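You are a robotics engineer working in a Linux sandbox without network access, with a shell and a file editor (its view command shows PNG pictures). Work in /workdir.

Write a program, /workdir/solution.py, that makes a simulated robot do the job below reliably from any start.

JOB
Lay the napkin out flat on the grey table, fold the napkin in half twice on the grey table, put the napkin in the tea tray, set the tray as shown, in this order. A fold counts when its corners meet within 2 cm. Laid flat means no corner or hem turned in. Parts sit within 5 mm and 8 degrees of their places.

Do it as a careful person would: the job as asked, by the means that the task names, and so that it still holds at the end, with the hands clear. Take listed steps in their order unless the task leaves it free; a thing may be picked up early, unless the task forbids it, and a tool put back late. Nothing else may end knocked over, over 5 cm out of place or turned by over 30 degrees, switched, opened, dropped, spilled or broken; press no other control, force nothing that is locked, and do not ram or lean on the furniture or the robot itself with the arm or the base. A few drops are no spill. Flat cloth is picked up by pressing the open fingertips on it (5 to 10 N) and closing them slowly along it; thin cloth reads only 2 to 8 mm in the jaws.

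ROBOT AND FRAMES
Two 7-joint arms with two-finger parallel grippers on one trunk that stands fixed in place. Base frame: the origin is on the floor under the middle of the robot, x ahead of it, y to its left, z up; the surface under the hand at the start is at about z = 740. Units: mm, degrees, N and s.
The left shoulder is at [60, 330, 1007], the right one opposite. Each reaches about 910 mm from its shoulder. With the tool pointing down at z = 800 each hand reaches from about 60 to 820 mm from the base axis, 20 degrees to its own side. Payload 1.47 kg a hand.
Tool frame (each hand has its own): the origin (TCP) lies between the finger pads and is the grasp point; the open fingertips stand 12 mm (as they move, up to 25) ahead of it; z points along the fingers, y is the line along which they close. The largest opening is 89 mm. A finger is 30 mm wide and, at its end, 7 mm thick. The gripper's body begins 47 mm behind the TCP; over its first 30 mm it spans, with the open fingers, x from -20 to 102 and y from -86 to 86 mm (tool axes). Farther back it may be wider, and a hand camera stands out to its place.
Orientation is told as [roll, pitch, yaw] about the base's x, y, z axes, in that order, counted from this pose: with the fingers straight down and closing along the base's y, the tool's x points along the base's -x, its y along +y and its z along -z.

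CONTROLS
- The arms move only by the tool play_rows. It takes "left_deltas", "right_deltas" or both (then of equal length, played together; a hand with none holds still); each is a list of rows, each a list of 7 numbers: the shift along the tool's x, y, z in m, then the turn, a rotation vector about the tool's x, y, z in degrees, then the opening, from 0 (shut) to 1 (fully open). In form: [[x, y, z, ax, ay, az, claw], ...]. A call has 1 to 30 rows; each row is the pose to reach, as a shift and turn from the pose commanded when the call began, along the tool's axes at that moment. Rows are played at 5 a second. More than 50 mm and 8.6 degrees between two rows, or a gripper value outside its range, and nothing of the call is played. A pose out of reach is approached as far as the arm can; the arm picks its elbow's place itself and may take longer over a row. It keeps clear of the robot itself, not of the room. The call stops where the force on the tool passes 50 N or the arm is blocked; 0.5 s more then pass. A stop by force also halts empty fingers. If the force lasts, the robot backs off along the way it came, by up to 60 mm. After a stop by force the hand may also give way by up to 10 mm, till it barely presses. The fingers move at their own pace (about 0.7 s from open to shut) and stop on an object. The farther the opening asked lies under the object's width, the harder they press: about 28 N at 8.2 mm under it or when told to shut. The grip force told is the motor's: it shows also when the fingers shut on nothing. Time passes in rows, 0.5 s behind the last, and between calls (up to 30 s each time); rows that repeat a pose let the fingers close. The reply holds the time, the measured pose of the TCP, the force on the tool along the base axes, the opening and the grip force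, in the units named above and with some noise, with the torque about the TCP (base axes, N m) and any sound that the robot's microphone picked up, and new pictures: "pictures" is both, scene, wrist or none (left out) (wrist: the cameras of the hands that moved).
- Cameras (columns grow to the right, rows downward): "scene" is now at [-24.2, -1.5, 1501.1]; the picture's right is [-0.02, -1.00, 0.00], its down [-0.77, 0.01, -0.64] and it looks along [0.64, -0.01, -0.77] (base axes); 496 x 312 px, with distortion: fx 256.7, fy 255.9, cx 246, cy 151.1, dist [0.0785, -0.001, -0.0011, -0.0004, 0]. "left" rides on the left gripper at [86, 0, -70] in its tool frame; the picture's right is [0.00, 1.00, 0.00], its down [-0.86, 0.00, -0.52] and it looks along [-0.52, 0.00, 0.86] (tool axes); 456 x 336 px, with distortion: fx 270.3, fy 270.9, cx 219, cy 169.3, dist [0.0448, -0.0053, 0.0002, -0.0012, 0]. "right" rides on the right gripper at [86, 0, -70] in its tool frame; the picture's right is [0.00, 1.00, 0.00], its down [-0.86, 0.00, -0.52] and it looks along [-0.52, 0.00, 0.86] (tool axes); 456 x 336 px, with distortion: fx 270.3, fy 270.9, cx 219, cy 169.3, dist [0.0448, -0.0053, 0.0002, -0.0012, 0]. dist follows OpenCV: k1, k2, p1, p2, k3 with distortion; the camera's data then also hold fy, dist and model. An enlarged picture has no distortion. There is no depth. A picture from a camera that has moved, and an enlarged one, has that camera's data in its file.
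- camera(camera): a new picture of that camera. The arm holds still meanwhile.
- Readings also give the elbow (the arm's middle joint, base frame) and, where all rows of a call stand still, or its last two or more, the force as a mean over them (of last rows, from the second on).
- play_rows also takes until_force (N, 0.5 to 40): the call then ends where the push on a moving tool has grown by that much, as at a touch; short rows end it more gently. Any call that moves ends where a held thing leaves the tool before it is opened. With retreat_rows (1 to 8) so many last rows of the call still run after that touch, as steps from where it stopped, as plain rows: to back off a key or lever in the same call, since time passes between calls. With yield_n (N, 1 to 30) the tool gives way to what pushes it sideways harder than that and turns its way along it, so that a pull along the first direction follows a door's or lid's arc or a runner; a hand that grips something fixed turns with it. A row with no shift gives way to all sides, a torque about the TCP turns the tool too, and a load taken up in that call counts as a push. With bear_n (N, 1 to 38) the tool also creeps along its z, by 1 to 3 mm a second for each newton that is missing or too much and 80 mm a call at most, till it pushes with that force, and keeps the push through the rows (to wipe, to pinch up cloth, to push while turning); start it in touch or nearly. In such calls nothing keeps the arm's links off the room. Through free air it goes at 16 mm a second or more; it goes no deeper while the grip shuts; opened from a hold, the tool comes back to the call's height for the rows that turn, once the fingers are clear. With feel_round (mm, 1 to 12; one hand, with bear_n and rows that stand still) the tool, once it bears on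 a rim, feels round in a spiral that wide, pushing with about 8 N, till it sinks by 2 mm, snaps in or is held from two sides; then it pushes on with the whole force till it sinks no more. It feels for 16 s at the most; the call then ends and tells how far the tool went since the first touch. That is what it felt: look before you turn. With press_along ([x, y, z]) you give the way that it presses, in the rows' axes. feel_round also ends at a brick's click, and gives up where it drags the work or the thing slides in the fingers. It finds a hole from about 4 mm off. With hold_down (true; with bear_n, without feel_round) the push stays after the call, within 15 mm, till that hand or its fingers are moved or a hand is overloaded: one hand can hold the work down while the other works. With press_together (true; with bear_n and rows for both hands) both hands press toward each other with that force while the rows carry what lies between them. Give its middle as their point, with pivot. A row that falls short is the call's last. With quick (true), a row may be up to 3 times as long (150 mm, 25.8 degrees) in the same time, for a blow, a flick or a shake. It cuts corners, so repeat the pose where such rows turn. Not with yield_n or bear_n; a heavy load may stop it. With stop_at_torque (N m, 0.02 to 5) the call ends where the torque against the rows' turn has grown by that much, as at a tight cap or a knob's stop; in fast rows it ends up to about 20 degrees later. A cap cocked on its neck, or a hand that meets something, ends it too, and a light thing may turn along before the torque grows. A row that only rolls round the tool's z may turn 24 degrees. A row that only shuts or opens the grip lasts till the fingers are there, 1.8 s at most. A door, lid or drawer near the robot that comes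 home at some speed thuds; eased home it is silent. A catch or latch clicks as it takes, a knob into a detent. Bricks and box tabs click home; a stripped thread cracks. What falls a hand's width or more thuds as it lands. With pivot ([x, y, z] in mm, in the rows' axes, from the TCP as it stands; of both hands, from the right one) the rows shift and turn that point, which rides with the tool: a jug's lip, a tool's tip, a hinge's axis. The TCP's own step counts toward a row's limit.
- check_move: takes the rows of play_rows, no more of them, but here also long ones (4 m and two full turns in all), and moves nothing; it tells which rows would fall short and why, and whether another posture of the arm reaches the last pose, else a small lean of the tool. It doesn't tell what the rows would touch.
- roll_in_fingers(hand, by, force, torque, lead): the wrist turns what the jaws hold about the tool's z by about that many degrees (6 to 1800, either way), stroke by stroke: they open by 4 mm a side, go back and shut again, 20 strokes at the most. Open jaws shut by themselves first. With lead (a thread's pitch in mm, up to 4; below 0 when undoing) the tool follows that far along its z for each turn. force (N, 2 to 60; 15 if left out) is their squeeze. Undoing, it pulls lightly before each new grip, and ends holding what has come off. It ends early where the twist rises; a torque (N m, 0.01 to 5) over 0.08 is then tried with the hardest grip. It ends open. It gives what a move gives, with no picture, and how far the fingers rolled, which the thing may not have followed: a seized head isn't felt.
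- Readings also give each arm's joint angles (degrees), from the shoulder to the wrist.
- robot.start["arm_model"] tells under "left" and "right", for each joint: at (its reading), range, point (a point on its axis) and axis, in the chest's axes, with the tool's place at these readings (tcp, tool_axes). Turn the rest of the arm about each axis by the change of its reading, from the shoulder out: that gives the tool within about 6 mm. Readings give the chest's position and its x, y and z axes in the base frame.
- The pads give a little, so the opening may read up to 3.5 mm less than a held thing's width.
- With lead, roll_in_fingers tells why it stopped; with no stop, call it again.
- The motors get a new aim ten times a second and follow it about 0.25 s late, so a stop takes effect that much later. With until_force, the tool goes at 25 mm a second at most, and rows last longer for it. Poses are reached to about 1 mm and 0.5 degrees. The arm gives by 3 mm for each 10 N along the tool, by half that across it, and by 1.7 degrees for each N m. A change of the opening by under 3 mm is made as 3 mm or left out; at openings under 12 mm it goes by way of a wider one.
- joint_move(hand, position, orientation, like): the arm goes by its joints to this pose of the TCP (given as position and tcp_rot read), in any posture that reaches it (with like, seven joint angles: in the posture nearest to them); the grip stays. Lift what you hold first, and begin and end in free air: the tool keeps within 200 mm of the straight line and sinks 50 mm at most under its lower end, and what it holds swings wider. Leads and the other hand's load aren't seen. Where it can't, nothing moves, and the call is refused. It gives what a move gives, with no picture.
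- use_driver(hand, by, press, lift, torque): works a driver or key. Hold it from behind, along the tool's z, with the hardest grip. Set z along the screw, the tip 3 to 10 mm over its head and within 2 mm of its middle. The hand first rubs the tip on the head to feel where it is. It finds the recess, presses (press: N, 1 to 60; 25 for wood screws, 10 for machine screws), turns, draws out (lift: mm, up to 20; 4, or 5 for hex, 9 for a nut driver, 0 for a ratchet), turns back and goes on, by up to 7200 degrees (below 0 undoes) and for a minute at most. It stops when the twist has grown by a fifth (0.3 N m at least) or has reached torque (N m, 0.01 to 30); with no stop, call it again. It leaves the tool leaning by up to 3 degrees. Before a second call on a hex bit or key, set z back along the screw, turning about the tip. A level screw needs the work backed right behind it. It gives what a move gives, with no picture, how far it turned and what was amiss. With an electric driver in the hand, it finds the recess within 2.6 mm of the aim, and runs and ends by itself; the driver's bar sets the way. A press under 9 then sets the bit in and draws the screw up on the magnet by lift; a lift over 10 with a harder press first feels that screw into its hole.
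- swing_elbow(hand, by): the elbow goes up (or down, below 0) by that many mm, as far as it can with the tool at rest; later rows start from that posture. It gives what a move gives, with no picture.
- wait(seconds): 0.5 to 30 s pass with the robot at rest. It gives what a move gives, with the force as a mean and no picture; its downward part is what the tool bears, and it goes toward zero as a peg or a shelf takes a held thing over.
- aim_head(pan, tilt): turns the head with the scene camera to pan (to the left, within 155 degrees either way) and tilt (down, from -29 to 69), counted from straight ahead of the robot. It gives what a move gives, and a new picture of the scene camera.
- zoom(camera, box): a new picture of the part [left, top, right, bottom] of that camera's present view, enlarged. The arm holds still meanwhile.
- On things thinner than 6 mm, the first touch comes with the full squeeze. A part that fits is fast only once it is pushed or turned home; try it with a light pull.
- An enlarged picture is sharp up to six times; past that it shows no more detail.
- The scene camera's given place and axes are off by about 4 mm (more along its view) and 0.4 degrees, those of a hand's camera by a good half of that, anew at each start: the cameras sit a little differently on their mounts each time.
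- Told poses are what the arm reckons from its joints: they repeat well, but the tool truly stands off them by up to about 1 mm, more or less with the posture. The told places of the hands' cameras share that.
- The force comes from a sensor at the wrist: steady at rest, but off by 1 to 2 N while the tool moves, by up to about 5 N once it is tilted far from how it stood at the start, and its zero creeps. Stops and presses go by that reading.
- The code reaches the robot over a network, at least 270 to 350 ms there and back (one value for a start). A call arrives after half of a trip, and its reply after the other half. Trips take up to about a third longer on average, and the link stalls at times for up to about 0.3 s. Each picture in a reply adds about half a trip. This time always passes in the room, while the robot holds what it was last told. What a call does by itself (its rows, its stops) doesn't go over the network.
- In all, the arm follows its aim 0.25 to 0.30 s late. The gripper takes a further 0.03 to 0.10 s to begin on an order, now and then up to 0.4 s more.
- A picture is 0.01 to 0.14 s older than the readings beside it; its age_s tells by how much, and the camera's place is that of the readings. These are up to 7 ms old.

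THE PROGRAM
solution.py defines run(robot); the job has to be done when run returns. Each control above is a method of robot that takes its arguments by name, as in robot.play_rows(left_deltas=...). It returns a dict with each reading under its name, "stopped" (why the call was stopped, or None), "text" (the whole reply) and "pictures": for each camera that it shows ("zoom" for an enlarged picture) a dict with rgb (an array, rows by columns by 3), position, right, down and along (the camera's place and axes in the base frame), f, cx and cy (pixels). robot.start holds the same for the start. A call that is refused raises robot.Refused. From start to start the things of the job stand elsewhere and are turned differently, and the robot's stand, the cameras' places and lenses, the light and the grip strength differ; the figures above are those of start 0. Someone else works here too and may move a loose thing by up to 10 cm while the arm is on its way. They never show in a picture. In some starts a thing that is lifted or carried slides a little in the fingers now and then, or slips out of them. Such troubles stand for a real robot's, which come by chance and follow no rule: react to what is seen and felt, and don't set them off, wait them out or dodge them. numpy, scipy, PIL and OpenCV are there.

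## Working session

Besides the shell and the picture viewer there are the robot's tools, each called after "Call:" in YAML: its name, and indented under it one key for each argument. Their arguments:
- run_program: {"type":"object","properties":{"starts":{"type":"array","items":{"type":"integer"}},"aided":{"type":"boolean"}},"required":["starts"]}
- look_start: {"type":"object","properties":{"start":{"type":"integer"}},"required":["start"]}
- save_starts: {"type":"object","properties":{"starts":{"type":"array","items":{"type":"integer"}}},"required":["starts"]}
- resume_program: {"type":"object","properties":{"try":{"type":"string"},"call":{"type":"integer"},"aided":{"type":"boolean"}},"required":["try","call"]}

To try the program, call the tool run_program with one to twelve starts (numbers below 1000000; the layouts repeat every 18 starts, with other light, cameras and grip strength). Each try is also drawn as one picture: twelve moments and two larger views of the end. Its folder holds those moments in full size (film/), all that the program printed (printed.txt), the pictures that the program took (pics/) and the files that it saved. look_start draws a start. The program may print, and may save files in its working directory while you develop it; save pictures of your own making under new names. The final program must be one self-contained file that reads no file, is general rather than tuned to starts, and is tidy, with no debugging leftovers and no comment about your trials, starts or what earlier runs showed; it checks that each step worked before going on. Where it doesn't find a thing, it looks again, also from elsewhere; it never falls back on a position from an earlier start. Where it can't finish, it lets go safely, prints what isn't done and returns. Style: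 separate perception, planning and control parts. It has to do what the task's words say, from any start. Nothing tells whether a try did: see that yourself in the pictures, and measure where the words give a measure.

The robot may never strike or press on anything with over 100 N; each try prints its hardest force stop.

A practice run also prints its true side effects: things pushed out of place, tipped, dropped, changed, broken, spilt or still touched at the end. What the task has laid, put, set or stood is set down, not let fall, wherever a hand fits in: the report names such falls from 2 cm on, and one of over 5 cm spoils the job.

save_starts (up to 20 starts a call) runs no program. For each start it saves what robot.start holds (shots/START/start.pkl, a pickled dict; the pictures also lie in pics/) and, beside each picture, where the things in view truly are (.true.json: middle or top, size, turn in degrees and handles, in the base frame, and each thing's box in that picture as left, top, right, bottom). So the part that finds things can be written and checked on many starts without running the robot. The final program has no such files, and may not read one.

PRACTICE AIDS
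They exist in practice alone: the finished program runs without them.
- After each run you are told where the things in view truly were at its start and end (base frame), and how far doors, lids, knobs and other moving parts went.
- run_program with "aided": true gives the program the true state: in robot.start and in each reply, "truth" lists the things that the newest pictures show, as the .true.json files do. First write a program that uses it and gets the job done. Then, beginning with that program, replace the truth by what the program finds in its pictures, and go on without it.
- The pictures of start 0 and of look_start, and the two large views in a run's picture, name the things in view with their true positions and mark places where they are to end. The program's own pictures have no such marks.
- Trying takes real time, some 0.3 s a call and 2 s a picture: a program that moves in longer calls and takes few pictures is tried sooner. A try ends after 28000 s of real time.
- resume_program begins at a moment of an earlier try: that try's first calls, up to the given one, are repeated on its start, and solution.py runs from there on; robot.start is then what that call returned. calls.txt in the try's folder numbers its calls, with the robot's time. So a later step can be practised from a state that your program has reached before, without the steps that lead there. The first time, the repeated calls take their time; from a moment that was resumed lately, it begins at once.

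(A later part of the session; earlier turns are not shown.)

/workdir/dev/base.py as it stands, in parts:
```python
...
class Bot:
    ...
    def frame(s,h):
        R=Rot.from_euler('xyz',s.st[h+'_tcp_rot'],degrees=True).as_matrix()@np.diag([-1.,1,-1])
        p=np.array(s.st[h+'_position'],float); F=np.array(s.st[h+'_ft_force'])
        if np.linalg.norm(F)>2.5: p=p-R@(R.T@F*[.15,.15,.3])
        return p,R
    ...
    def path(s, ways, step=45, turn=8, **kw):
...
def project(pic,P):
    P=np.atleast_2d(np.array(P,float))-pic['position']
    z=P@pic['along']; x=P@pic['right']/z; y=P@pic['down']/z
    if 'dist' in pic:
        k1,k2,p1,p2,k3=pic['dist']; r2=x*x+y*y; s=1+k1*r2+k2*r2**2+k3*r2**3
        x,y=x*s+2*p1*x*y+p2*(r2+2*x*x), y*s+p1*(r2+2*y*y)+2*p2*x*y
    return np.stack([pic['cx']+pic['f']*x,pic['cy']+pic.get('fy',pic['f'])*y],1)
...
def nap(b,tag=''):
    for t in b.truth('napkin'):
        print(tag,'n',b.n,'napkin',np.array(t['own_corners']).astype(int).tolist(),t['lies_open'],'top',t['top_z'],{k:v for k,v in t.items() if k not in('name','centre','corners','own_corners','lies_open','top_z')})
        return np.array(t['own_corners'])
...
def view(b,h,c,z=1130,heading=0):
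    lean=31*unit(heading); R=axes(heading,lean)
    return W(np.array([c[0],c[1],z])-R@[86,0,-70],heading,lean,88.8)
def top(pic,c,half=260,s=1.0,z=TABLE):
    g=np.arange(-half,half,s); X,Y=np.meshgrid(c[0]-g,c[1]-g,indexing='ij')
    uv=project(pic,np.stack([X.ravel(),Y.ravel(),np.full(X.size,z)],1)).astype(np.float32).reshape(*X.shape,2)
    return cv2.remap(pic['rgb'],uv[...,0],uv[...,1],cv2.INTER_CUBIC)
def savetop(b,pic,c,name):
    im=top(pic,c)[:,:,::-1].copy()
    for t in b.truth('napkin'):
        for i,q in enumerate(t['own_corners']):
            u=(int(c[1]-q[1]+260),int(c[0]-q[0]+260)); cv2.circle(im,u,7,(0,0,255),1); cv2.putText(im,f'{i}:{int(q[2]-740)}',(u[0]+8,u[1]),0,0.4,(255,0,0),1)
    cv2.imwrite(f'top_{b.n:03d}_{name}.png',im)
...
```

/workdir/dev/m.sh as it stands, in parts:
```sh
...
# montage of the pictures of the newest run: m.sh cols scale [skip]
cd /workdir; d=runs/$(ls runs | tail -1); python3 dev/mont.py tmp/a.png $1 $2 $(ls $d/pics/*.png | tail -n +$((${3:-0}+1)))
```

Call:
run_program:
  starts: [3,9,0,2,4,5,6,7,8]
  aided: true

```text
start 3: the program ran to its end; ended at 44 s after 20 calls; force stops 0; side effects: none; picture: runs/026_start3/film.png
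truly, at the start (base frame, mm): napkin middle [423.0, 373.0, 759.0], its own corners [[384.0, 388.0, 741.0], [456.0, 447.0, 746.0], [547.0, 358.0, 755.0], [359.0, 281.0, 741.0]], 33% lying open; grey table top [600.0, -85.0, 740.0], turned 90.0 degrees; tea tray top [528.0, -315.0, 745.0], turned -90.0 degrees; tea tray middle [528.0, -265.0, 749.0], turned -90.0 degrees; red saucer middle [530.0, -32.0, 747.0], turned -64.0 degrees; green tea beaker middle [342.0, -268.0, 774.0], turned -90.0 degrees; red saucer middle [342.0, -196.0, 756.0], turned -90.0 degrees; green tea beaker middle [360.0, -370.0, 774.0], turned 72.0 degrees; copper tea caddy middle [386.0, -475.0, 770.0], turned 126.0 degrees; cup board middle [342.0, -260.0, 744.0], turned -90.0 degrees; tea tray leaflet middle [793.0, 39.0, 873.0], turned -94.0 degrees
truly, at the end (base frame, mm): napkin middle [423.0, 373.0, 759.0], its own corners [[384.0, 388.0, 741.0], [456.0, 447.0, 746.0], [547.0, 358.0, 755.0], [359.0, 281.0, 741.0]], 33% lying open; grey table top [600.0, -85.0, 740.0], turned 90.0 degrees; tea tray top [528.0, -315.0, 745.0], turned -90.0 degrees; tea tray middle [528.0, -265.0, 749.0], turned -90.0 degrees; red saucer middle [530.0, -32.0, 747.0], turned -64.0 degrees; green tea beaker middle [342.0, -268.0, 774.0], turned -90.0 degrees; red saucer middle [342.0, -196.0, 756.0], turned -90.0 degrees; green tea beaker middle [360.0, -370.0, 774.0], turned 72.0 degrees; copper tea caddy middle [386.0, -475.0, 770.0], turned 126.0 degrees; cup board middle [342.0, -260.0, 744.0], turned -90.0 degrees; tea tray leaflet middle [793.0, 39.0, 873.0], turned -94.0 degrees
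-90 0 left n 7 t 16.4 [288.3, 345.2, 809.0] [-90.  -0.   0.] F [0.0, 0.2, 0.0] w 85.6 j [2, -33, -8, 176, -8, 38, -89]
 right n 7 t 16.4 [288.0, 86.1, 808.8] [90.  0. -0.] F [-0.2, 0.1, 0.0] w 86.0 j [36, 16, 26, 127, -11, 39, -20]
-90 12 left n 9 t 20.2 [285.2, 345.2, 817.3] [-90.  12.  -0.] F [-0.1, 0.0, 0.1] w 85.6 j [33, -75, -65, 181, -72, 65, -54]
 right n 9 t 20.2 [283.7, 84.9, 816.8] [90. 12.  0.] F [-0.5, -0.7, -0.6] w 86.0 j [42, 12, 22, 131, -28, 35, -3]
NOTE 10 left hand out of reach, approached as far as the arm can: row 1 (row 1: joint 2, 4 at its end (1 is at the shoulder); short by 15.0 mm and 4.0 degrees)
NOTE 11 left hand out of reach, approached as far as the arm can: row 1 (row 1: joint 2, 4 at its end (1 is at the shoulder); short by 11.0 mm and 4.0 degrees)
-90 18 left n 11 t 23.8 [283.8, 344.9, 831.1] [-90.  15.   0.] F [-0.2, 0.4, 0.6] w 85.6 j [43, -116, -76, 181, -86, 105, -49]
 right n 11 t 23.8 [280.9, 85.4, 821.1] [90. 18.  0.] F [-0.8, -0.6, -0.8] w 86.0 j [45, 11, 21, 133, -38, 35, 7]
90 0 left n 15 t 35.5 [287.1, 344.1, 808.5] [90.  0.  0.] F [0.1, 0.0, -0.2] w 86.5 j [42, -53, -60, 172, -56, 56, 125]
 right n 15 t 35.5 [287.8, 85.1, 807.6] [90.  0.  0.] F [-0.1, -0.1, 0.0] w 85.6 j [37, 16, 24, 127, -10, 38, -21]
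90 12 left n 17 t 40.0 [283.3, 344.1, 817.4] [90. 12.  0.] F [-0.4, 0.1, 0.3] w 86.5 j [35, -80, -67, 181, -75, 70, 128]
 right n 17 t 40.0 [283.1, 84.6, 816.4] [90. 12. -0.] F [-0.5, -0.5, -0.5] w 85.6 j [44, 12, 21, 131, -27, 35, -3]
NOTE 18 left hand out of reach, approached as far as the arm can: row 1 (row 1: joint 2, 4 at its end (1 is at the shoulder); short by 15.0 mm and 3.0 degrees)
NOTE 19 left hand out of reach, approached as far as the arm can: row 1 (row 1: joint 2, 4 at its end (1 is at the shoulder); short by 10.0 mm and 3.0 degrees)
90 18 left n 19 t 42.7 [283.6, 344.7, 830.7] [90. 15.  0.] F [-0.4, 0.5, 0.1] w 86.5 j [43, -116, -76, 181, -86, 105, 131]
 right n 19 t 42.7 [281.1, 84.5, 821.2] [90. 18.  0.] F [-1.1, -0.8, -0.8] w 86.0 j [47, 11, 20, 133, -36, 35, 6]

start 9: the program ran to its end; ended at 38 s after 20 calls; force stops 0; side effects: none; picture: runs/026_start9/film.png
truly, at the start (base frame, mm): napkin middle [492.0, 276.0, 756.0], its own corners [[419.0, 277.0, 741.0], [499.0, 358.0, 748.0], [640.0, 265.0, 741.0], [499.0, 182.0, 743.0]], 33% lying open; grey table top [600.0, -185.0, 740.0], turned 90.0 degrees; tea tray top [535.0, -421.0, 745.0], turned -93.0 degrees; tea tray middle [538.0, -371.0, 749.0], turned -93.0 degrees; red saucer middle [341.0, -187.0, 756.0], turned -21.0 degrees; green tea beaker middle [342.0, -368.0, 774.0], turned -90.0 degrees; red saucer middle [342.0, -296.0, 756.0], turned -90.0 degrees; green tea beaker middle [342.0, -436.0, 774.0], turned -90.0 degrees; copper tea caddy middle [391.0, -586.0, 770.0], turned 116.0 degrees; cup board middle [342.0, -360.0, 744.0], turned -90.0 degrees
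truly, at the end (base frame, mm): napkin middle [492.0, 276.0, 756.0], its own corners [[419.0, 277.0, 741.0], [499.0, 358.0, 748.0], [640.0, 265.0, 741.0], [499.0, 182.0, 743.0]], 33% lying open; grey table top [600.0, -185.0, 740.0], turned 90.0 degrees; tea tray top [535.0, -421.0, 745.0], turned -93.0 degrees; tea tray middle [538.0, -371.0, 749.0], turned -93.0 degrees; red saucer middle [341.0, -187.0, 756.0], turned -21.0 degrees; green tea beaker middle [342.0, -368.0, 774.0], turned -90.0 degrees; red saucer middle [342.0, -296.0, 756.0], turned -90.0 degrees; green tea beaker middle [342.0, -436.0, 774.0], turned -90.0 degrees; copper tea caddy middle [391.0, -586.0, 770.0], turned 116.0 degrees; cup board middle [342.0, -360.0, 744.0], turned -90.0 degrees; tea tray leaflet middle [795.0, -124.0, 873.0], turned -89.0 degrees
-90 0 left n 7 t 15.2 [287.2, 245.2, 807.8] [-90.  -0.   0.] F [-0.2, 0.6, -0.3] w 85.7 j [66, -42, -56, 170, -48, 49, -36]
 right n 7 t 15.2 [288.1, -14.3, 808.0] [90.  0.  0.] F [-0.1, -0.1, 0.2] w 85.7 j [31, 2, 23, 145, -1, 33, -35]
-90 12 left n 9 t 18.5 [284.1, 245.0, 817.2] [-90.  12.   0.] F [0.2, -0.2, 0.0] w 85.7 j [54, -52, -47, 179, -60, 46, -28]
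 right n 9 t 18.5 [284.0, -14.6, 816.7] [90. 12. -0.] F [0.0, -0.2, 0.2] w 85.7 j [31, -3, 27, 151, -20, 27, -15]
-90 18 left n 11 t 20.7 [282.0, 244.6, 821.5] [-90.  18.  -0.] F [0.0, 0.0, 0.0] w 85.7 j [71, -87, -69, 181, -86, 82, -16]
 right n 11 t 20.7 [280.7, -14.1, 820.4] [90. 18.  0.] F [-0.3, -0.3, 0.0] w 85.7 j [29, -5, 30, 152, -30, 26, -4]
90 0 left n 15 t 31.9 [286.6, 244.9, 808.9] [90. -0. -0.] F [0.0, 0.4, -0.1] w 85.9 j [63, -41, -54, 170, -46, 47, 142]
 right n 15 t 31.9 [287.5, -15.0, 808.3] [90. -0.  0.] F [-0.2, -0.2, 0.1] w 85.9 j [32, 1, 22, 145, 0, 33, -36]
90 12 left n 17 t 34.2 [284.8, 245.2, 816.9] [90. 12.  0.] F [0.0, -0.4, -0.2] w 85.9 j [52, -50, -44, 179, -57, 44, 150]
 right n 17 t 34.2 [284.0, -15.2, 818.1] [90. 12. -0.] F [0.0, -0.3, 0.1] w 85.9 j [32, -3, 26, 150, -19, 28, -16]
90 18 left n 19 t 36.4 [282.8, 245.1, 821.5] [90. 18. -0.] F [0.0, -0.4, -0.5] w 85.9 j [70, -86, -68, 181, -85, 80, 163]
 right n 19 t 36.4 [282.7, -13.8, 821.9] [90. 18.  0.] F [-0.1, 0.1, 0.0] w 85.9 j [30, -5, 29, 152, -30, 26, -4]

start 0: the program ran to its end; ended at 8 s after 4 calls; force stops 0; side effects: none; picture: runs/026_start0/film.png
truly, at the start (base frame, mm): napkin middle [649.0, 396.0, 759.0], its own corners [[604.0, 395.0, 742.0], [635.0, 484.0, 752.0], [712.0, 349.0, 785.0], [630.0, 299.0, 741.0]], 28% lying open; grey table top [750.0, -35.0, 740.0], turned 90.0 degrees; tea tray top [669.0, -277.0, 745.0], turned -94.0 degrees; tea tray middle [672.0, -228.0, 749.0], turned -94.0 degrees; red saucer middle [492.0, -37.0, 756.0], turned -118.0 degrees; green tea beaker middle [492.0, -218.0, 774.0], turned -90.0 degrees; red saucer middle [492.0, -146.0, 756.0], turned -90.0 degrees; green tea beaker middle [492.0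, -286.0, 774.0], turned -90.0 degrees; copper tea caddy middle [492.0, -354.0, 779.0], turned -90.0 degrees; cup board middle [492.0, -210.0, 744.0], turned -90.0 degrees
truly, at the end (base frame, mm): napkin middle [649.0, 396.0, 759.0], its own corners [[604.0, 395.0, 742.0], [635.0, 484.0, 752.0], [712.0, 349.0, 785.0], [630.0, 299.0, 741.0]], 28% lying open; grey table top [750.0, -35.0, 740.0], turned 90.0 degrees; tea tray top [669.0, -277.0, 745.0], turned -94.0 degrees; tea tray middle [672.0, -228.0, 749.0], turned -94.0 degrees; red saucer middle [492.0, -37.0, 756.0], turned -118.0 degrees; green tea beaker middle [492.0, -218.0, 774.0], turned -90.0 degrees; red saucer middle [492.0, -146.0, 756.0], turned -90.0 degrees; green tea beaker middle [492.0, -286.0, 774.0], turned -90.0 degrees; copper tea caddy middle [492.0, -354.0, 779.0], turned -90.0 degrees; cup board middle [492.0, -210.0, 744.0], turned -90.0 degrees

start 2: the program ran to its end; ended at 10 s after 4 calls; force stops 0; side effects: none; picture: runs/026_start2/film.png
truly, at the start (base frame, mm): napkin middle [491.0, 306.0, 759.0], its own corners [[437.0, 329.0, 741.0], [508.0, 400.0, 746.0], [609.0, 294.0, 745.0], [447.0, 232.0, 743.0]], 34% lying open; grey table top [650.0, -185.0, 740.0], turned 90.0 degrees; tea tray top [599.0, -429.0, 745.0], turned -93.0 degrees; tea tray middle [602.0, -379.0, 749.0], turned -93.0 degrees; red saucer middle [407.0, -182.0, 755.0], turned -28.0 degrees; green tea beaker middle [392.0, -368.0, 774.0], turned -90.0 degrees; red saucer middle [392.0, -296.0, 756.0], turned -90.0 degrees; green tea beaker middle [401.0, -592.0, 765.0], turned -126.0 degrees; copper tea caddy middle [392.0, -504.0, 779.0], turned -90.0 degrees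; cup board middle [392.0, -360.0, 744.0], turned -90.0 degrees
truly, at the end (base frame, mm): napkin middle [491.0, 306.0, 759.0], its own corners [[437.0, 329.0, 741.0], [508.0, 400.0, 746.0], [609.0, 294.0, 745.0], [447.0, 232.0, 743.0]], 34% lying open; grey table top [650.0, -185.0, 740.0], turned 90.0 degrees; tea tray top [599.0, -429.0, 745.0], turned -93.0 degrees; tea tray middle [602.0, -379.0, 749.0], turned -93.0 degrees; red saucer middle [407.0, -182.0, 755.0], turned -28.0 degrees; green tea beaker middle [392.0, -368.0, 774.0], turned -90.0 degrees; red saucer middle [392.0, -296.0, 756.0], turned -90.0 degrees; green tea beaker middle [401.0, -592.0, 765.0], turned -126.0 degrees; copper tea caddy middle [392.0, -504.0, 779.0], turned -90.0 degrees; cup board middle [392.0, -360.0, 744.0], turned -90.0 degrees

start 4: the program ran to its end; ended at 8 s after 4 calls; force stops 0; side effects: none; picture: runs/026_start4/film.png
truly, at the start (base frame, mm): napkin middle [588.0, 355.0, 759.0], its own corners [[508.0, 356.0, 741.0], [582.0, 435.0, 751.0], [721.0, 398.0, 741.0], [540.0, 274.0, 742.0]], 32% lying open; grey table top [700.0, -85.0, 740.0], turned 90.0 degrees; tea tray top [625.0, -358.0, 745.0], turned -88.0 degrees; tea tray middle [624.0, -308.0, 749.0], turned -88.0 degrees; red saucer middle [458.0, -86.0, 756.0], turned -73.0 degrees; green tea beaker middle [442.0, -268.0, 774.0], turned -90.0 degrees; red saucer middle [442.0, -196.0, 756.0], turned -90.0 degrees; green tea beaker middle [442.0, -336.0, 774.0], turned -90.0 degrees; copper tea caddy middle [442.0, -404.0, 779.0], turned -90.0 degrees; cup board middle [442.0, -260.0, 744.0], turned -90.0 degrees
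truly, at the end (base frame, mm): napkin middle [588.0, 355.0, 759.0], its own corners [[508.0, 356.0, 741.0], [582.0, 435.0, 751.0], [721.0, 398.0, 741.0], [540.0, 274.0, 742.0]], 32% lying open; grey table top [700.0, -85.0, 740.0], turned 90.0 degrees; tea tray top [625.0, -358.0, 745.0], turned -88.0 degrees; tea tray middle [624.0, -308.0, 749.0], turned -88.0 degrees; red saucer middle [458.0, -86.0, 756.0], turned -73.0 degrees; green tea beaker middle [442.0, -268.0, 774.0], turned -90.0 degrees; red saucer middle [442.0, -196.0, 756.0], turned -90.0 degrees; green tea beaker middle [442.0, -336.0, 774.0], turned -90.0 degrees; copper tea caddy middle [442.0, -404.0, 779.0], turned -90.0 degrees; cup board middle [442.0, -260.0, 744.0], turned -90.0 degrees

start 5: the program ran to its end; ended at 10 s after 4 calls; force stops 0; side effects: none; picture: runs/026_start5/film.png
truly, at the start (base frame, mm): napkin middle [630.0, 164.0, 759.0], its own corners [[588.0, 214.0, 750.0], [688.0, 228.0, 746.0], [744.0, 111.0, 741.0], [573.0, 102.0, 743.0]], 33% lying open; grey table top [750.0, -235.0, 740.0], turned 90.0 degrees; tea tray top [684.0, -475.0, 745.0], turned -91.0 degrees; tea tray middle [685.0, -425.0, 749.0], turned -91.0 degrees; red saucer middle [502.0, -143.0, 747.0], turned -31.0 degrees; green tea beaker middle [492.0, -418.0, 774.0], turned -90.0 degrees; red saucer middle [492.0, -346.0, 756.0], turned -90.0 degrees; green tea beaker middle [503.0, -503.0, 774.0], turned -147.0 degrees; copper tea caddy middle [510.0, -636.0, 770.0], turned 136.0 degrees; cup board middle [492.0, -410.0, 744.0], turned -90.0 degrees
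truly, at the end (base frame, mm): napkin middle [630.0, 164.0, 759.0], its own corners [[588.0, 214.0, 750.0], [688.0, 228.0, 746.0], [744.0, 111.0, 741.0], [573.0, 102.0, 743.0]], 33% lying open; grey table top [750.0, -235.0, 740.0], turned 90.0 degrees; tea tray top [684.0, -475.0, 745.0], turned -91.0 degrees; tea tray middle [685.0, -425.0, 749.0], turned -91.0 degrees; red saucer middle [502.0, -143.0, 747.0], turned -31.0 degrees; green tea beaker middle [492.0, -418.0, 774.0], turned -90.0 degrees; red saucer middle [492.0, -346.0, 756.0], turned -90.0 degrees; green tea beaker middle [503.0, -503.0, 774.0], turned -147.0 degrees; copper tea caddy middle [510.0, -636.0, 770.0], turned 136.0 degrees; cup board middle [492.0, -410.0, 744.0], turned -90.0 degrees

start 6: the program ran to its end; ended at 10 s after 4 calls; force stops 0; side effects: none; picture: runs/026_start6/film.png
truly, at the start (base frame, mm): napkin middle [536.0, 261.0, 757.0], its own corners [[479.0, 323.0, 750.0], [558.0, 343.0, 752.0], [664.0, 244.0, 741.0], [463.0, 182.0, 741.0]], 34% lying open; grey table top [650.0, -185.0, 740.0], turned 90.0 degrees; tea tray top [582.0, -463.0, 745.0], turned -85.0 degrees; tea tray middle [578.0, -413.0, 749.0], turned -85.0 degrees; red saucer middle [392.0, -220.0, 756.0], turned -90.0 degrees; green tea beaker middle [392.0, -368.0, 774.0], turned -90.0 degrees; red saucer middle [392.0, -296.0, 756.0], turned -90.0 degrees; green tea beaker middle [392.0, -436.0, 774.0], turned -90.0 degrees; copper tea caddy middle [395.0, -589.0, 770.0], turned 39.0 degrees; cup board middle [392.0, -360.0, 744.0], turned -90.0 degrees
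truly, at the end (base frame, mm): napkin middle [536.0, 261.0, 757.0], its own corners [[479.0, 323.0, 750.0], [558.0, 343.0, 752.0], [664.0, 244.0, 741.0], [463.0, 182.0, 741.0]], 34% lying open; grey table top [650.0, -185.0, 740.0], turned 90.0 degrees; tea tray top [582.0, -463.0, 745.0], turned -85.0 degrees; tea tray middle [578.0, -413.0, 749.0], turned -85.0 degrees; red saucer middle [392.0, -220.0, 756.0], turned -90.0 degrees; green tea beaker middle [392.0, -368.0, 774.0], turned -90.0 degrees; red saucer middle [392.0, -296.0, 756.0], turned -90.0 degrees; green tea beaker middle [392.0, -436.0, 774.0], turned -90.0 degrees; copper tea caddy middle [395.0, -589.0, 770.0], turned 39.0 degrees; cup board middle [392.0, -360.0, 744.0], turned -90.0 degrees

start 7: the program ran to its end; ended at 9 s after 4 calls; force stops 0; side effects: none; picture: runs/026_start7/film.png
truly, at the start (base frame, mm): napkin middle [511.0, 256.0, 761.0], its own corners [[458.0, 283.0, 741.0], [546.0, 337.0, 746.0], [605.0, 231.0, 767.0], [462.0, 174.0, 742.0]], 33% lying open; grey table top [650.0, -235.0, 740.0], turned 90.0 degrees; tea tray top [607.0, -469.0, 745.0], turned -90.0 degrees; tea tray middle [607.0, -419.0, 749.0], turned -90.0 degrees; red saucer middle [392.0, -270.0, 756.0], turned -90.0 degrees; green tea beaker middle [415.0, -419.0, 774.0], turned -19.0 degrees; red saucer middle [392.0, -346.0, 756.0], turned -90.0 degrees; green tea beaker middle [417.0, -639.0, 765.0], turned -41.0 degrees; copper tea caddy middle [469.0, -495.0, 771.0], turned 71.0 degrees; cup board middle [392.0, -410.0, 744.0], turned -90.0 degrees
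truly, at the end (base frame, mm): napkin middle [511.0, 256.0, 761.0], its own corners [[458.0, 283.0, 741.0], [546.0, 337.0, 746.0], [605.0, 231.0, 767.0], [462.0, 174.0, 742.0]], 33% lying open; grey table top [650.0, -235.0, 740.0], turned 90.0 degrees; tea tray top [607.0, -469.0, 745.0], turned -90.0 degrees; tea tray middle [607.0, -419.0, 749.0], turned -90.0 degrees; red saucer middle [392.0, -270.0, 756.0], turned -90.0 degrees; green tea beaker middle [415.0, -419.0, 774.0], turned -19.0 degrees; red saucer middle [392.0, -346.0, 756.0], turned -90.0 degrees; green tea beaker middle [417.0, -639.0, 765.0], turned -41.0 degrees; copper tea caddy middle [469.0, -495.0, 771.0], turned 71.0 degrees; cup board middle [392.0, -410.0, 744.0], turned -90.0 degrees

start 8: the program ran to its end; ended at 9 s after 4 calls; force stops 0; side effects: none; picture: runs/026_start8/film.png
truly, at the start (base frame, mm): napkin middle [606.0, 389.0, 758.0], its own corners [[557.0, 414.0, 741.0], [623.0, 482.0, 755.0], [736.0, 383.0, 741.0], [553.0, 331.0, 741.0]], 33% lying open; grey table top [800.0, -85.0, 740.0], turned 90.0 degrees; tea tray top [740.0, -330.0, 745.0], turned -95.0 degrees; tea tray middle [744.0, -280.0, 749.0], turned -95.0 degrees; red saucer middle [606.0, -27.0, 747.0], turned 66.0 degrees; green tea beaker middle [542.0, -281.0, 774.0], turned -89.0 degrees; red saucer middle [542.0, -209.0, 756.0], turned -89.0 degrees; green tea beaker middle [543.0, -349.0, 774.0], turned -89.0 degrees; copper tea caddy middle [557.0, -503.0, 762.0], turned -177.0 degrees; cup board middle [542.0, -273.0, 744.0], turned -89.0 degrees
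truly, at the end (base frame, mm): napkin middle [606.0, 389.0, 758.0], its own corners [[557.0, 414.0, 741.0], [623.0, 482.0, 755.0], [736.0, 383.0, 741.0], [553.0, 331.0, 741.0]], 33% lying open; grey table top [800.0, -85.0, 740.0], turned 90.0 degrees; tea tray top [740.0, -330.0, 745.0], turned -95.0 degrees; tea tray middle [744.0, -280.0, 749.0], turned -95.0 degrees; red saucer middle [606.0, -27.0, 747.0], turned 66.0 degrees; green tea beaker middle [542.0, -281.0, 774.0], turned -89.0 degrees; red saucer middle [542.0, -209.0, 756.0], turned -89.0 degrees; green tea beaker middle [543.0, -349.0, 774.0], turned -89.0 degrees; copper tea caddy middle [557.0, -503.0, 762.0], turned -177.0 degrees; cup board middle [542.0, -273.0, 744.0], turned -89.0 degrees
```

```bash
cd /workdir; cat > dev/heaps.py <<'E'
import sys; sys.path.insert(0,'dev')
from base import *
import glob
ims=[]
for f in sorted(glob.glob(sys.argv[1]+'/view.pkl')):
    d=pickle.load(open(f,'rb')); t=[t for t in d['truth'] if t['name']=='napkin'][0]; c=np.array(t['centre'][:2])+[10,0]
    im=top(d['zoom'],c,half=150,s=0.8)[:,:,::-1].copy()
    for i,q in enumerate(t['own_corners']):
        u=(int((c[1]-q[1]+150)/.8),int((c[0]-q[0]+150)/.8)); cv2.circle(im,u,3,(0,0,255),1); cv2.putText(im,f'{i}:{int(q[2]-740)}',(u[0]+8,u[1]),0,0.4,(255,0,0),1)
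    cv2.putText(im,f.split('/')[1][4:],(3,13),0,0.45,(0,0,255),1); ims.append(im)
while len(ims)%3: ims.append(ims[0]*0)
cv2.imwrite('tmp/a.png',np.vstack([np.hstack(ims[i:i+3]) for i in range(0,len(ims),3)]))
E
python3 dev/heaps.py 'runs/026_*'
```

```text
(no output)
```

View /workdir/tmp/a.png

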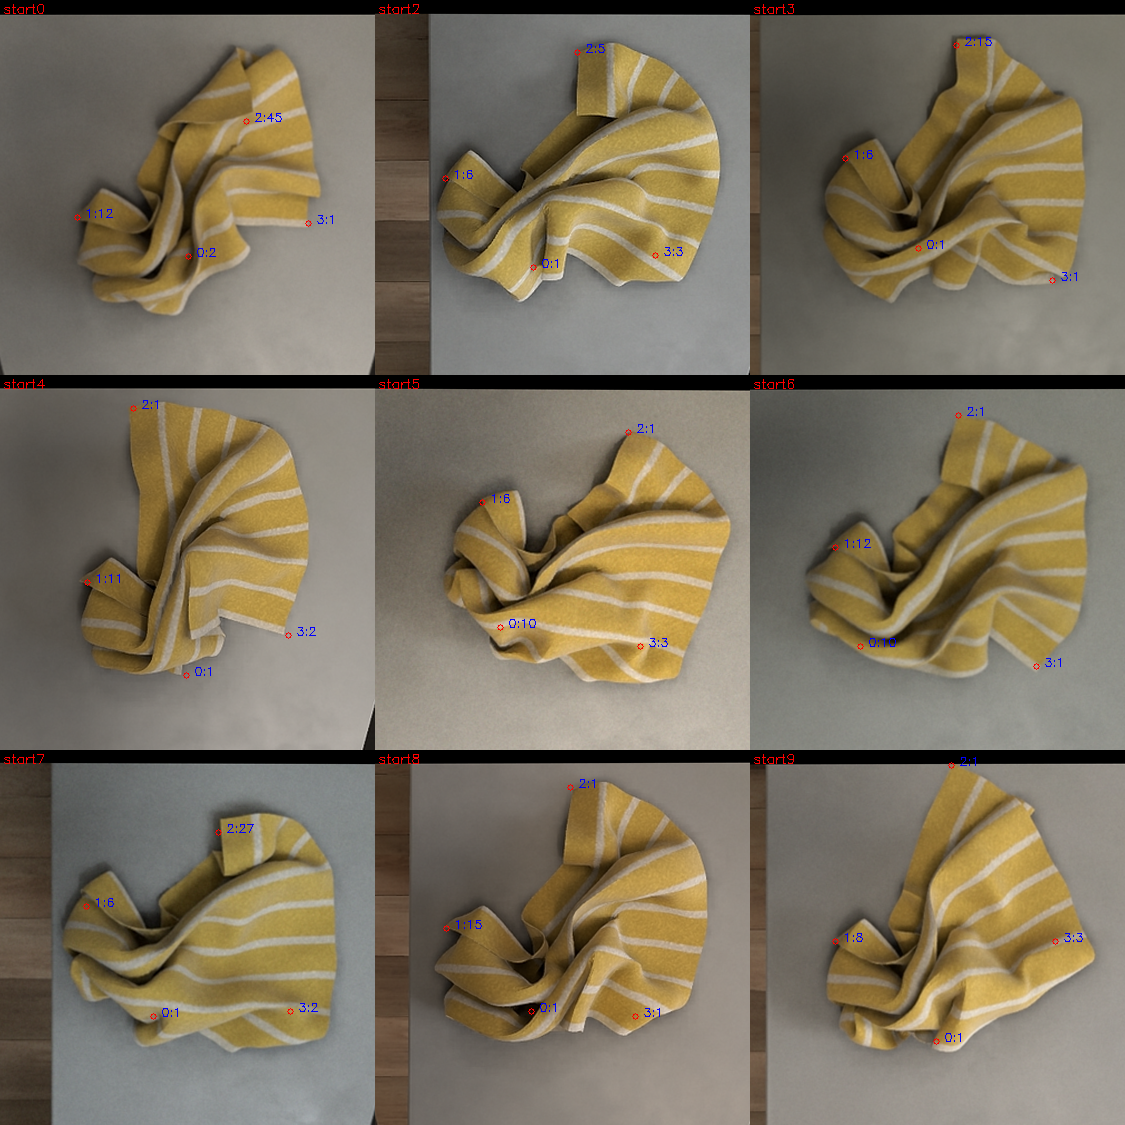

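```bash
cd /workdir; cat > /tmp/c.py <<'E'
import sys; sys.path.insert(0,'dev')
from base import *
import glob
def stat(pic,P):
    uv=project(pic,P).round().astype(int); H,Wd=pic['rgb'].shape[:2]
    ok=(uv[:,0]>=0)&(uv[:,0]<Wd)&(uv[:,1]>=0)&(uv[:,1]<H); 
    c=cv2.GaussianBlur(pic['rgb'],(0,0),.7)[uv[ok,1],uv[ok,0]].astype(float)+4
    if len(c)==0: return None
    L=np.log(c); return np.stack([L[:,1],L[:,0]-L[:,1],L[:,1]-L[:,2]],1)
def grid(x0,x1,y0,y1): 
    X,Y=np.meshgrid(np.arange(x0,x1,4),np.arange(y0,y1,4)); return np.stack([X.ravel(),Y.ravel(),X.ravel()*0+740],1)
np.set_printoptions(precision=2,suppress=True,linewidth=200)
ims=[]
for f in sorted(glob.glob('runs/026_*/view.pkl')):
    d=pickle.load(open(f,'rb')); t=[t for t in d['truth'] if t['name']=='napkin'][0]; c=t['centre']; x0=d['t'][0]-335; yl=d['t'][1]+595
    n=stat(d['pic'],grid(c[0]-30,c[0]+30,c[1]-60,c[1]+20)); tb=stat(d['pic'],grid(c[0]-50,c[0]+150,c[1]-220,c[1]-160)); fl=stat(d['pic'],grid(c[0]-50,c[0]+150,yl+8,yl+60))
    print(f[9:15],'nap',np.percentile(n,60,axis=0),'table',np.median(tb,0),'floor',np.percentile(fl,[10,90],axis=0).ravel())
    ims.append(cv2.resize(d['pic']['rgb'][:,:,::-1],None,fx=.7,fy=.7,interpolation=cv2.INTER_AREA))
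cv2.imwrite('tmp/a.png',np.vstack([np.hstack(ims[i:i+3]) for i in range(0,len(ims),3)]))
E
python3 /tmp/c.py
```

```text
start0 nap [4.88 0.19 0.53] table [4.95 0.03 0.05] floor [4.11 0.21 0.23 4.44 0.27 0.29]
start2 nap [5.03 0.15 0.52] table [ 5.   -0.01  0.01] floor [3.93 0.16 0.19 4.52 0.23 0.27]
start3 nap [4.75 0.2  0.65] table [4.95 0.01 0.08] floor [4.19 0.19 0.26 4.48 0.24 0.32]
start4 nap [5.04 0.18 0.53] table [5.07 0.03 0.05] floor [4.32 0.19 0.21 4.58 0.25 0.28]
start5 nap [5.04 0.2  0.66] table [5.02 0.05 0.08] floor [4.17 0.22 0.25 4.52 0.28 0.34]
start6 nap [4.79 0.18 0.59] table [4.91 0.   0.06] floor [4.06 0.16 0.21 4.39 0.22 0.29]
start7 nap [4.94 0.14 0.52] table [ 4.98 -0.04  0.  ] floor [4.09 0.13 0.17 4.54 0.19 0.23]
start8 nap [4.82 0.23 0.6 ] table [4.95 0.06 0.06] floor [4.08 0.23 0.24 4.47 0.3  0.34]
start9 nap [4.97 0.19 0.56] table [5.02 0.03 0.05] floor [4.23 0.2  0.22 4.56 0.26 0.3 ]
```

View /workdir/tmp/a.png

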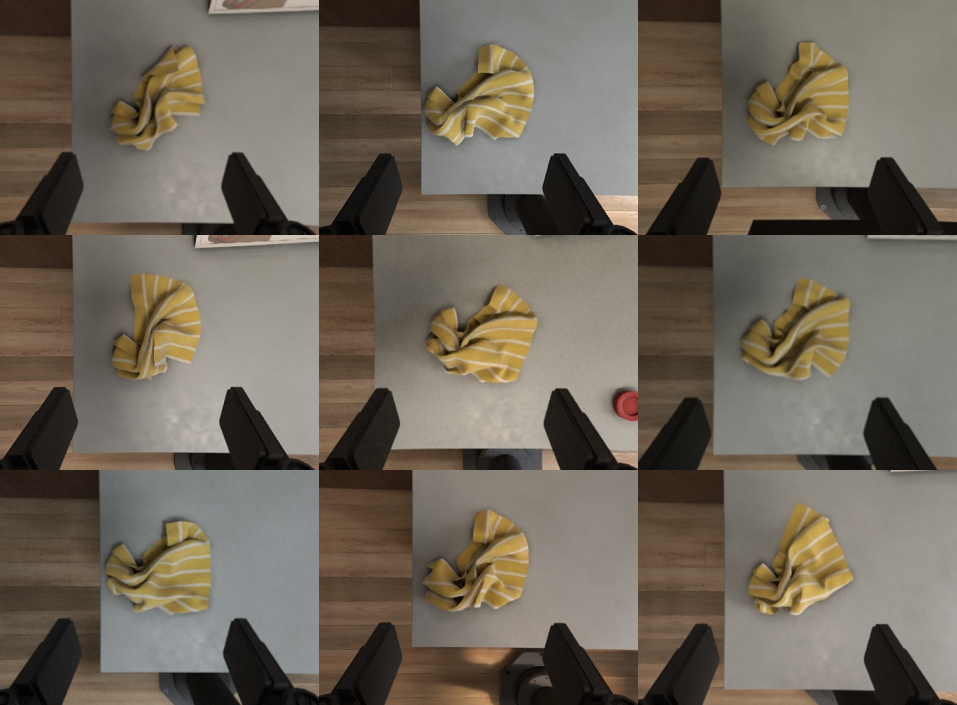

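```bash
mkdir -p /workdir/src; cd /workdir/src; cat > 00_head.py <<'E'
"""Lay a napkin flat, fold it twice, put it in the tea tray and set the tray.

Parts: geometry, perception, planning, control, and the steps of the job.
Lengths are in mm, angles in degrees, places in the robot's base frame.
"""
from collections import namedtuple

import cv2
import numpy as np
from scipy import ndimage, optimize
from scipy.spatial.transform import Rotation

HANDS = ("left", "right")
SHOULDER = {"left": np.array([60.0, 330.0, 1007.0]), "right": np.array([60.0, -330.0, 1007.0])}
HAND_CAMERA = np.array([86.0, 0.0, -70.0])  # in the tool's frame
CAMERA_SLANT = 31.0                         # between the hand camera's view and the fingers
FULL_OPEN = 88.8
TABLE = 740.0                               # height of the table's top
NAPKIN = 294.0                              # side of the napkin
HEM_STRIPE = 6.0                            # width of the white stripe along one hem


class Failed(Exception):
    """A step of the job could not be done."""


E
cat > 10_geometry.py <<'E'
# ----------------------------------------------------------------------------
# Geometry
#
# A pose is an array [x, y, z, heading, lean_x, lean_y, opening]. The heading is the
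# side on which the hand's camera sits, the lean is the way the fingers point away
# from straight down. Poses of this form can be blended linearly.
# ----------------------------------------------------------------------------

def unit(degrees):
    return np.array([np.cos(np.radians(degrees)), np.sin(np.radians(degrees))])


def azimuth(v):
    return float(np.degrees(np.arctan2(v[1], v[0])))


def wrap(degrees, around=0.0):
    return (degrees - around + 180.0) % 360.0 - 180.0 + around


def distance(a, b):
    return float(np.linalg.norm(np.asarray(a, float) - b))


def leaning(lean):
    return Rotation.from_rotvec([lean[1], -lean[0], 0.0], degrees=True)


def tool_axes(heading, lean):
    """The tool's x, y and z as the columns of a matrix."""
    turn = leaning(lean) * Rotation.from_euler("z", heading, degrees=True)
    return turn.as_matrix() @ np.diag([1.0, -1.0, -1.0])


def axes_of(pose):
    return tool_axes(pose[3], pose[4:6])


def heading_and_lean(axes):
    along = axes[:, 2]
    lean = np.degrees(np.arctan2(np.hypot(*along[:2]), -along[2])) * unit(azimuth(along))
    return azimuth(leaning(lean).inv().apply(axes[:, 0])), lean


def finger_length(opening):
    """How far the fingertips stand ahead of the TCP: the fingers swing on links."""
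    return np.sqrt(62.0 ** 2 - ((opening - 13.0) / 2) ** 2) - 36.8


def tcp_at(point, heading, lean=(0, 0), opening=0.0):
    return np.array([*point, heading, *lean, opening], float)


def pinch_at(point, heading, lean=(0, 0), opening=0.0):
    """The pose in which the fingertips, once shut, meet at the point."""
    return tcp_at(point - tool_axes(heading, lean)[:, 2] * finger_length(0.0), heading, lean, opening)


def tips_at(point, heading, lean=(0, 0), opening=0.0):
    """The pose with the fingertips on either side of the point, their lowest edge at its height."""
    axes = tool_axes(heading, lean)
    tcp = point - axes[:, 2] * finger_length(opening)
    tcp[2] += 13.0 * abs(axes[2, 0]) + (opening / 2 + 5.0) * abs(axes[2, 1])
    return tcp_at(tcp, heading, lean, opening)


def lower_finger_at(point, heading, lean, opening):
    """The pose of a leaning tool with the inner edge of its lower fingertip at the point."""
    axes = tool_axes(heading, lean)
    upward = axes[:, 1] * np.sign(axes[2, 1])
    return tcp_at(point + upward * opening / 2 - axes[:, 2] * finger_length(opening), heading, lean, opening)


def camera_at(point, heading):
    """The pose in which the hand's camera is at the point and looks straight down."""
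    lean = CAMERA_SLANT * unit(heading)
    return tcp_at(point - tool_axes(heading, lean) @ HAND_CAMERA, heading, lean, FULL_OPEN)


def over_table(xy, height):
    return np.array([xy[0], xy[1], TABLE + height])


def shifted(pose, by):
    return pose + np.r_[by, 0, 0, 0, 0]


def opened(pose, opening):
    return np.r_[pose[:6], opening]


def lean_to_reach(hand, point, spare=15.0):
    """The least lean, away from the shoulder, with which the fingertips reach the point."""
    out = point[:2] - SHOULDER[hand][:2]
    for degrees in range(61):
        cos, sin = unit(degrees)
        wrist = (np.hypot(*out) - 76 * cos - 272 * sin, point[2] + 272 * cos - 76 * sin - SHOULDER[hand][2])
        if np.hypot(*wrist) < 648.0 - spare:
            break
    return degrees * unit(azimuth(out))


def hand_balls(pose):
    """Centres and radii of balls that wrap the fingers, the gripper, its camera and the wrist."""
    half = pose[6] / 2
    balls = [(92, 0, -78, 26), (62, 0, -110, 16), (-55, 0, -150, 25), (0, 0, -170, 48), (0, 0, -220, 52),
             (0, 0, -265, 55)]
    for side in (-1, 1):
        balls += [(0, side * (half + 4), 8, 18), (0, side * (half + 22), -40, 26), (0, side * 28, -80, 42),
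                  (0, side * 28, -125, 42)]
    balls = np.array(balls, float)
    return pose[:3] + balls[:, :3] @ axes_of(pose).T, balls[:, 3]


def gap_between(pose, other):
    (centres, radii), (other_centres, other_radii) = hand_balls(pose), hand_balls(other)
    spans = np.linalg.norm(centres[:, None] - other_centres[None], axis=2)
    return float((spans - radii[:, None] - other_radii[None]).min())


E
cat > 20_pictures.py <<'E'
# ----------------------------------------------------------------------------
# Perception: pictures and the table
# ----------------------------------------------------------------------------

def project(picture, points):
    """Pixel places of points given in the base frame."""
    rays = np.asarray(points, float) - picture["position"]
    depth = np.maximum(rays @ picture["along"], 1e-3)
    x, y = rays @ picture["right"] / depth, rays @ picture["down"] / depth
    k1, k2, p1, p2, k3 = picture.get("dist") or (0,) * 5
    r2 = np.minimum(x * x + y * y, 4.0)
    gain = 1 + r2 * (k1 + r2 * (k2 + r2 * k3))
    x, y = (x * gain + 2 * p1 * x * y + p2 * (r2 + 2 * x * x), y * gain + p1 * (r2 + 2 * y * y) + 2 * p2 * x * y)
    return np.stack([picture["cx"] + picture["f"] * x, picture["cy"] + picture.get("fy", picture["f"]) * y], -1)


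def sample(image, pixels):
    """The image's values at any array of pixel places."""
    coordinates = [pixels[..., 1], pixels[..., 0]]
    if image.ndim == 2:
        return ndimage.map_coordinates(image, coordinates, output=float, order=1, mode="nearest")
    return np.stack([sample(image[..., k], pixels) for k in range(image.shape[2])], -1)


def tones(rgb):
    """Logarithms of brightness, red over green and green over blue: shade shifts only the first."""
    red, green, blue = np.moveaxis(np.log(np.asarray(rgb, np.float32) + 4), -1, 0)
    return np.stack([green, red - green, green - blue], -1)


def disc(radius):
    return cv2.getStructuringElement(cv2.MORPH_ELLIPSE, (2 * int(radius) + 1,) * 2)


def grown(mask, by):
    """The mask grown, or shrunk for a negative number, by so many pixels."""
    return (cv2.dilate if by > 0 else cv2.erode)(mask.astype(np.uint8), disc(abs(by))) > 0


def blobs(mask, least_area=1):
    """The mask's connected pieces, the largest first."""
    count, labels, stats, _ = cv2.connectedComponentsWithStats(mask.astype(np.uint8))
    areas = stats[:, cv2.CC_STAT_AREA]
    return [labels == k for k in sorted(range(1, count), key=lambda k: -areas[k]) if areas[k] >= least_area]


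def fit_line(along, across, tolerance):
    """Offset and slope of the line through most of the points, and the share of them on it."""
    slopes = np.linspace(-0.12, 0.12, 49)
    misses = [np.median(abs(across - s * along - np.median(across - s * along))) for s in slopes]
    slope = slopes[int(np.argmin(misses))]
    offset = np.median(across - slope * along)
    for _ in range(3):
        near = abs(across - offset - slope * along) < tolerance
        if near.sum() > 5:
            slope, offset = np.polyfit(along[near], across[near], 1)
    return offset, slope, near.mean()


class TopView:
    """A picture redrawn as if from straight above: columns run along x, rows along y."""

    def __init__(self, picture, centre, half, scale=1.0, height=TABLE, fingers=False):
        self.picture, self.scale, self.height = picture, scale, height
        self.origin = np.asarray(centre[:2], float) - half
        steps = np.arange(0, 2 * half, scale)
        self.x, self.y = np.meshgrid(self.origin[0] + steps, self.origin[1] + steps)
        pixels = project(picture, np.stack([self.x, self.y, np.full_like(self.x, height)], -1)).astype(np.float32)
        column, row = pixels[..., 0], pixels[..., 1]
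        rows, columns = picture["rgb"].shape[:2]
        self.seen = (column > 1) & (column < columns - 2) & (row > 1) & (row < rows - 2)
        self.rgb = cv2.remap(picture["rgb"], column, row, cv2.INTER_CUBIC, borderMode=cv2.BORDER_REPLICATE)
        self.tones = tones(cv2.GaussianBlur(self.rgb.astype(np.float32), (0, 0), 0.8))
        if fingers:
            beside = (row > 0.6 * rows) & (abs(column - picture["cx"]) > 0.16 * columns)
            dark = self.tones[..., 0] < np.median(self.tones[..., 0][self.seen]) - 0.6
            self.seen &= ~grown(beside & dark, 5 / scale)

    def place(self, pixels):
        return self.origin + np.asarray(pixels, float) * self.scale

    def pixel(self, places):
        return (np.asarray(places, float) - self.origin) / self.scale

    def at(self, image, places):
        return sample(image, self.pixel(places))

    def places(self, mask):
        return np.stack([self.x[mask], self.y[mask]], 1)


class Edge(namedtuple("Edge", "offset slope")):
    """An edge of the table: x as a function of y for the near one, y of x for the left one."""

    def __call__(self, along):
        return self.offset + self.slope * along


def find_edge(view, inside, cloth, side):
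    """The first long straight step in colour, going from a point on the table to its near or left side."""
    arrange = (lambda a: a[:, ::-1]) if side == "near" else (lambda a: np.swapaxes(a, 0, 1))
    outward, along = (view.x, view.y) if side == "near" else (view.y, view.x)
    start = inside[0 if side == "near" else 1]
    outward, along = arrange(outward)[0], arrange(along)[:, 0]
    colours = ndimage.gaussian_filter(arrange(view.tones) * [1.0, 2.0, 2.0], (2, 0, 0))
    step = np.linalg.norm(ndimage.gaussian_filter1d(colours, 1.5, axis=1, order=1), axis=2) / view.scale
    usable = arrange(grown(view.seen, -4) & ~grown(cloth, 14 / view.scale))
    strong = ndimage.maximum_filter1d(step > 0.035, 5, axis=1) & usable
    first = int(np.argmin(abs(outward - start)))
    rows = np.arange(len(along))
    best = []
    for slope in np.linspace(-0.1, 0.1, 21):
        columns = np.arange(len(outward))[None] + np.round(slope * (rows - rows.mean())).astype(int)[:, None]
        columns = np.clip(columns, 0, len(outward) - 1)
        hits = strong[rows[:, None], columns].sum(0) * view.scale
        room = usable[rows[:, None], columns].sum(0) * view.scale
        best += [(k, hits[k], columns[:, k]) for k in np.flatnonzero((hits > 120) & (hits > 0.55 * room)) if k > first]
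    if not best:
        return None
    nearest = min(k for k, _, _ in best)
    line = max((c for c in best if c[0] < nearest + 16 / view.scale), key=lambda c: c[1])[2]
    points = []
    for row in np.flatnonzero(strong[rows, line]):
        window = np.arange(max(line[row] - 5, 0), min(line[row] + 6, len(outward)))
        weights = np.maximum(step[row, window] - 0.6 * step[row, window].max(), 0)
        points.append((along[row], np.average(outward[window], weights=weights + 1e-9)))
    offset, slope, _ = fit_line(*np.transpose(points), 1.5)
    return Edge(offset, slope)


E
cat > 22_napkin.py <<'E'
# ----------------------------------------------------------------------------
# Perception: the napkin
# ----------------------------------------------------------------------------

def yellowness(colours):
    """High for the napkin's yellow, near zero for grey, white and wood in any light."""
    return colours[..., 2] - np.maximum(colours[..., 1], 0.12 - colours[..., 1])


class Cloth:
    """The napkin as it lies in a top view."""

    def __init__(self, view, mask, yellow):
        self.view, self.mask, self.yellow = view, mask, yellow
        self.area = mask.sum() * view.scale ** 2
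        self.centre = view.places(mask).mean(0)
        self.whole = not (grown(mask, 3) & ~view.seen).any()
        contour = max(cv2.findContours(mask.astype(np.uint8), cv2.RETR_EXTERNAL, cv2.CHAIN_APPROX_NONE)[0], key=len)
        points = view.place(contour[:, 0])
        if cv2.contourArea(contour, oriented=True) < 0:
            points = points[::-1]
        run = np.r_[0, np.cumsum(np.linalg.norm(np.diff(points, axis=0), axis=1))]
        # The outline runs anticlockwise in steps of 2 mm.
        self.outline = np.stack([np.interp(np.arange(0, run[-1], 2.0), run, points[:, k]) for k in (0, 1)], 1)

    def across_stripes(self, places, blur=8.0):
        """The direction across the stripes at each place."""
        inner = grown(self.mask, -4 / self.view.scale)
        slope_y, slope_x = np.gradient(cv2.GaussianBlur(self.yellow, (0, 0), 1.0 / self.view.scale))
        doubled = [cv2.GaussianBlur(part * inner, (0, 0), blur / self.view.scale)
                   for part in (slope_x ** 2 - slope_y ** 2, 2 * slope_x * slope_y)]
        angle = np.arctan2(self.view.at(doubled[1], places), self.view.at(doubled[0], places)) / 2
        return np.stack([np.cos(angle), np.sin(angle)], -1)

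    def tangents(self, reach=5):
        chords = np.roll(self.outline, -reach, 0) - np.roll(self.outline, reach, 0)
        return chords / np.maximum(np.linalg.norm(chords, axis=1, keepdims=True), 1e-6)


def find_cloth(view):
    """The napkin in a top view, or None."""
    yellow = yellowness(view.tones)
    seeds = grown(grown((yellow > 0.22) & view.seen, -2 / view.scale), 8 / view.scale)
    pieces = blobs(seeds, 3000 / view.scale ** 2)
    if not pieces:
        return None
    around = grown(pieces[0], 30 / view.scale) & ~grown(pieces[0], 6 / view.scale) & view.seen
    ground, cloth = np.median(yellow[around]), np.percentile(yellow[pieces[0]], 65)
    yellow = ((yellow - ground) / (cloth - ground)).astype(np.float32)
    mask = (yellow > 0.45) & grown(pieces[0], 12 / view.scale) & view.seen
    mask = grown(grown(mask, -1 / view.scale), 1 / view.scale)
    mask = grown(grown(mask, 7 / view.scale), -7 / view.scale)
    return Cloth(view, ndimage.binary_fill_holes(blobs(mask)[0]), yellow)


def longest_hem(cloth):
    """The longest stretch of the outline on which the stripes end, and its inward normals."""
    tangents = cloth.tangents()
    inward = tangents[:, ::-1] * [-1, 1]
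    across = cloth.across_stripes(cloth.outline + 12 * inward)
    deep = cloth.view.at(cloth.mask.astype(float), cloth.outline + 40 * inward) > 0.5
    score = np.where((abs((across * tangents).sum(1)) > 0.7) & deep, 1.0, -1.5)
    best, total, first = (0.0, 0, 1), 0.0, 0
    for k, value in enumerate(np.tile(score, 2)):
        total, first = (total + value, first) if total > 0 else (value, k)
        if total > best[0] and k - first < len(score):
            best = (total, first, k + 1)
    stretch = np.arange(best[1], best[2]) % len(score)
    return cloth.outline[stretch], inward[stretch]


E
cat > /workdir/dev/lib.py <<'E'
import glob,pickle,sys,os
exec(''.join(open(f).read() for f in sorted(glob.glob('/workdir/src/*.py'))))
np.set_printoptions(precision=1,suppress=True,linewidth=200)
def up(im): return np.ascontiguousarray(np.swapaxes(im,0,1)[::-1,::-1])
def dot(view,im,p,col=(0,0,255),r=3,th=1): cv2.circle(im,tuple(np.round(view.pixel(p[:2])).astype(int).tolist()),r,col,th)
def grid(ims,cols,labels=None,out='/workdir/tmp/a.png'):
    ims=[i.copy() for i in ims]
    for i,l in zip(ims,labels or []): cv2.putText(i,l,(3,13),0,0.45,(0,0,0),3); cv2.putText(i,l,(3,13),0,0.45,(0,255,255),1)
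    while len(ims)%cols: ims.append(ims[0]*0)
    cv2.imwrite(out,np.vstack([np.hstack(ims[i:i+cols]) for i in range(0,len(ims),cols)]))
E
cat > /tmp/t.py <<'E'
exec(open('/workdir/dev/lib.py').read())
ims=[];L=[]
for f in sorted(glob.glob('runs/026_*/view.pkl')):
    d=pickle.load(open(f,'rb')); x0=d['t'][0]-335; yl=d['t'][1]+595; p=d['pic']
    v=TopView(p,p['position'],330,fingers=True); c=find_cloth(v)
    n=find_edge(v,c.centre,c.mask,'near'); l=find_edge(v,c.centre,c.mask,'left')
    print(f[9:15],round(c.area/294**2,2),c.whole,n and (round(n(c.centre[1])-x0,1),round(n.slope,4)),l and (round(l(c.centre[0])-yl,1),round(l.slope,4)))
    im=v.rgb[:,:,::-1].copy(); H,N=longest_hem(c)
    for q in c.outline: dot(v,im,q,(255,0,0),0)
    for q in H: dot(v,im,q,(0,0,255),1)
    k=v.pixel(c.centre).astype(int); ims.append(up(im[k[1]-150:k[1]+150,k[0]-150:k[0]+150])); L.append(f[9:15]+f' {len(H)*2}')
grid(ims,3,L)
E
cd /workdir; python3 /tmp/t.py
```

```text
Traceback (most recent call last):
  File "/tmp/t.py", line 5, in <module>
    v=TopView(p,p['position'],330,fingers=True); c=find_cloth(v)
  File "<string>", line 214, in __init__
  File "<string>", line 156, in project
ValueError: The truth value of an array with more than one element is ambiguous. Use a.any() or a.all()
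```

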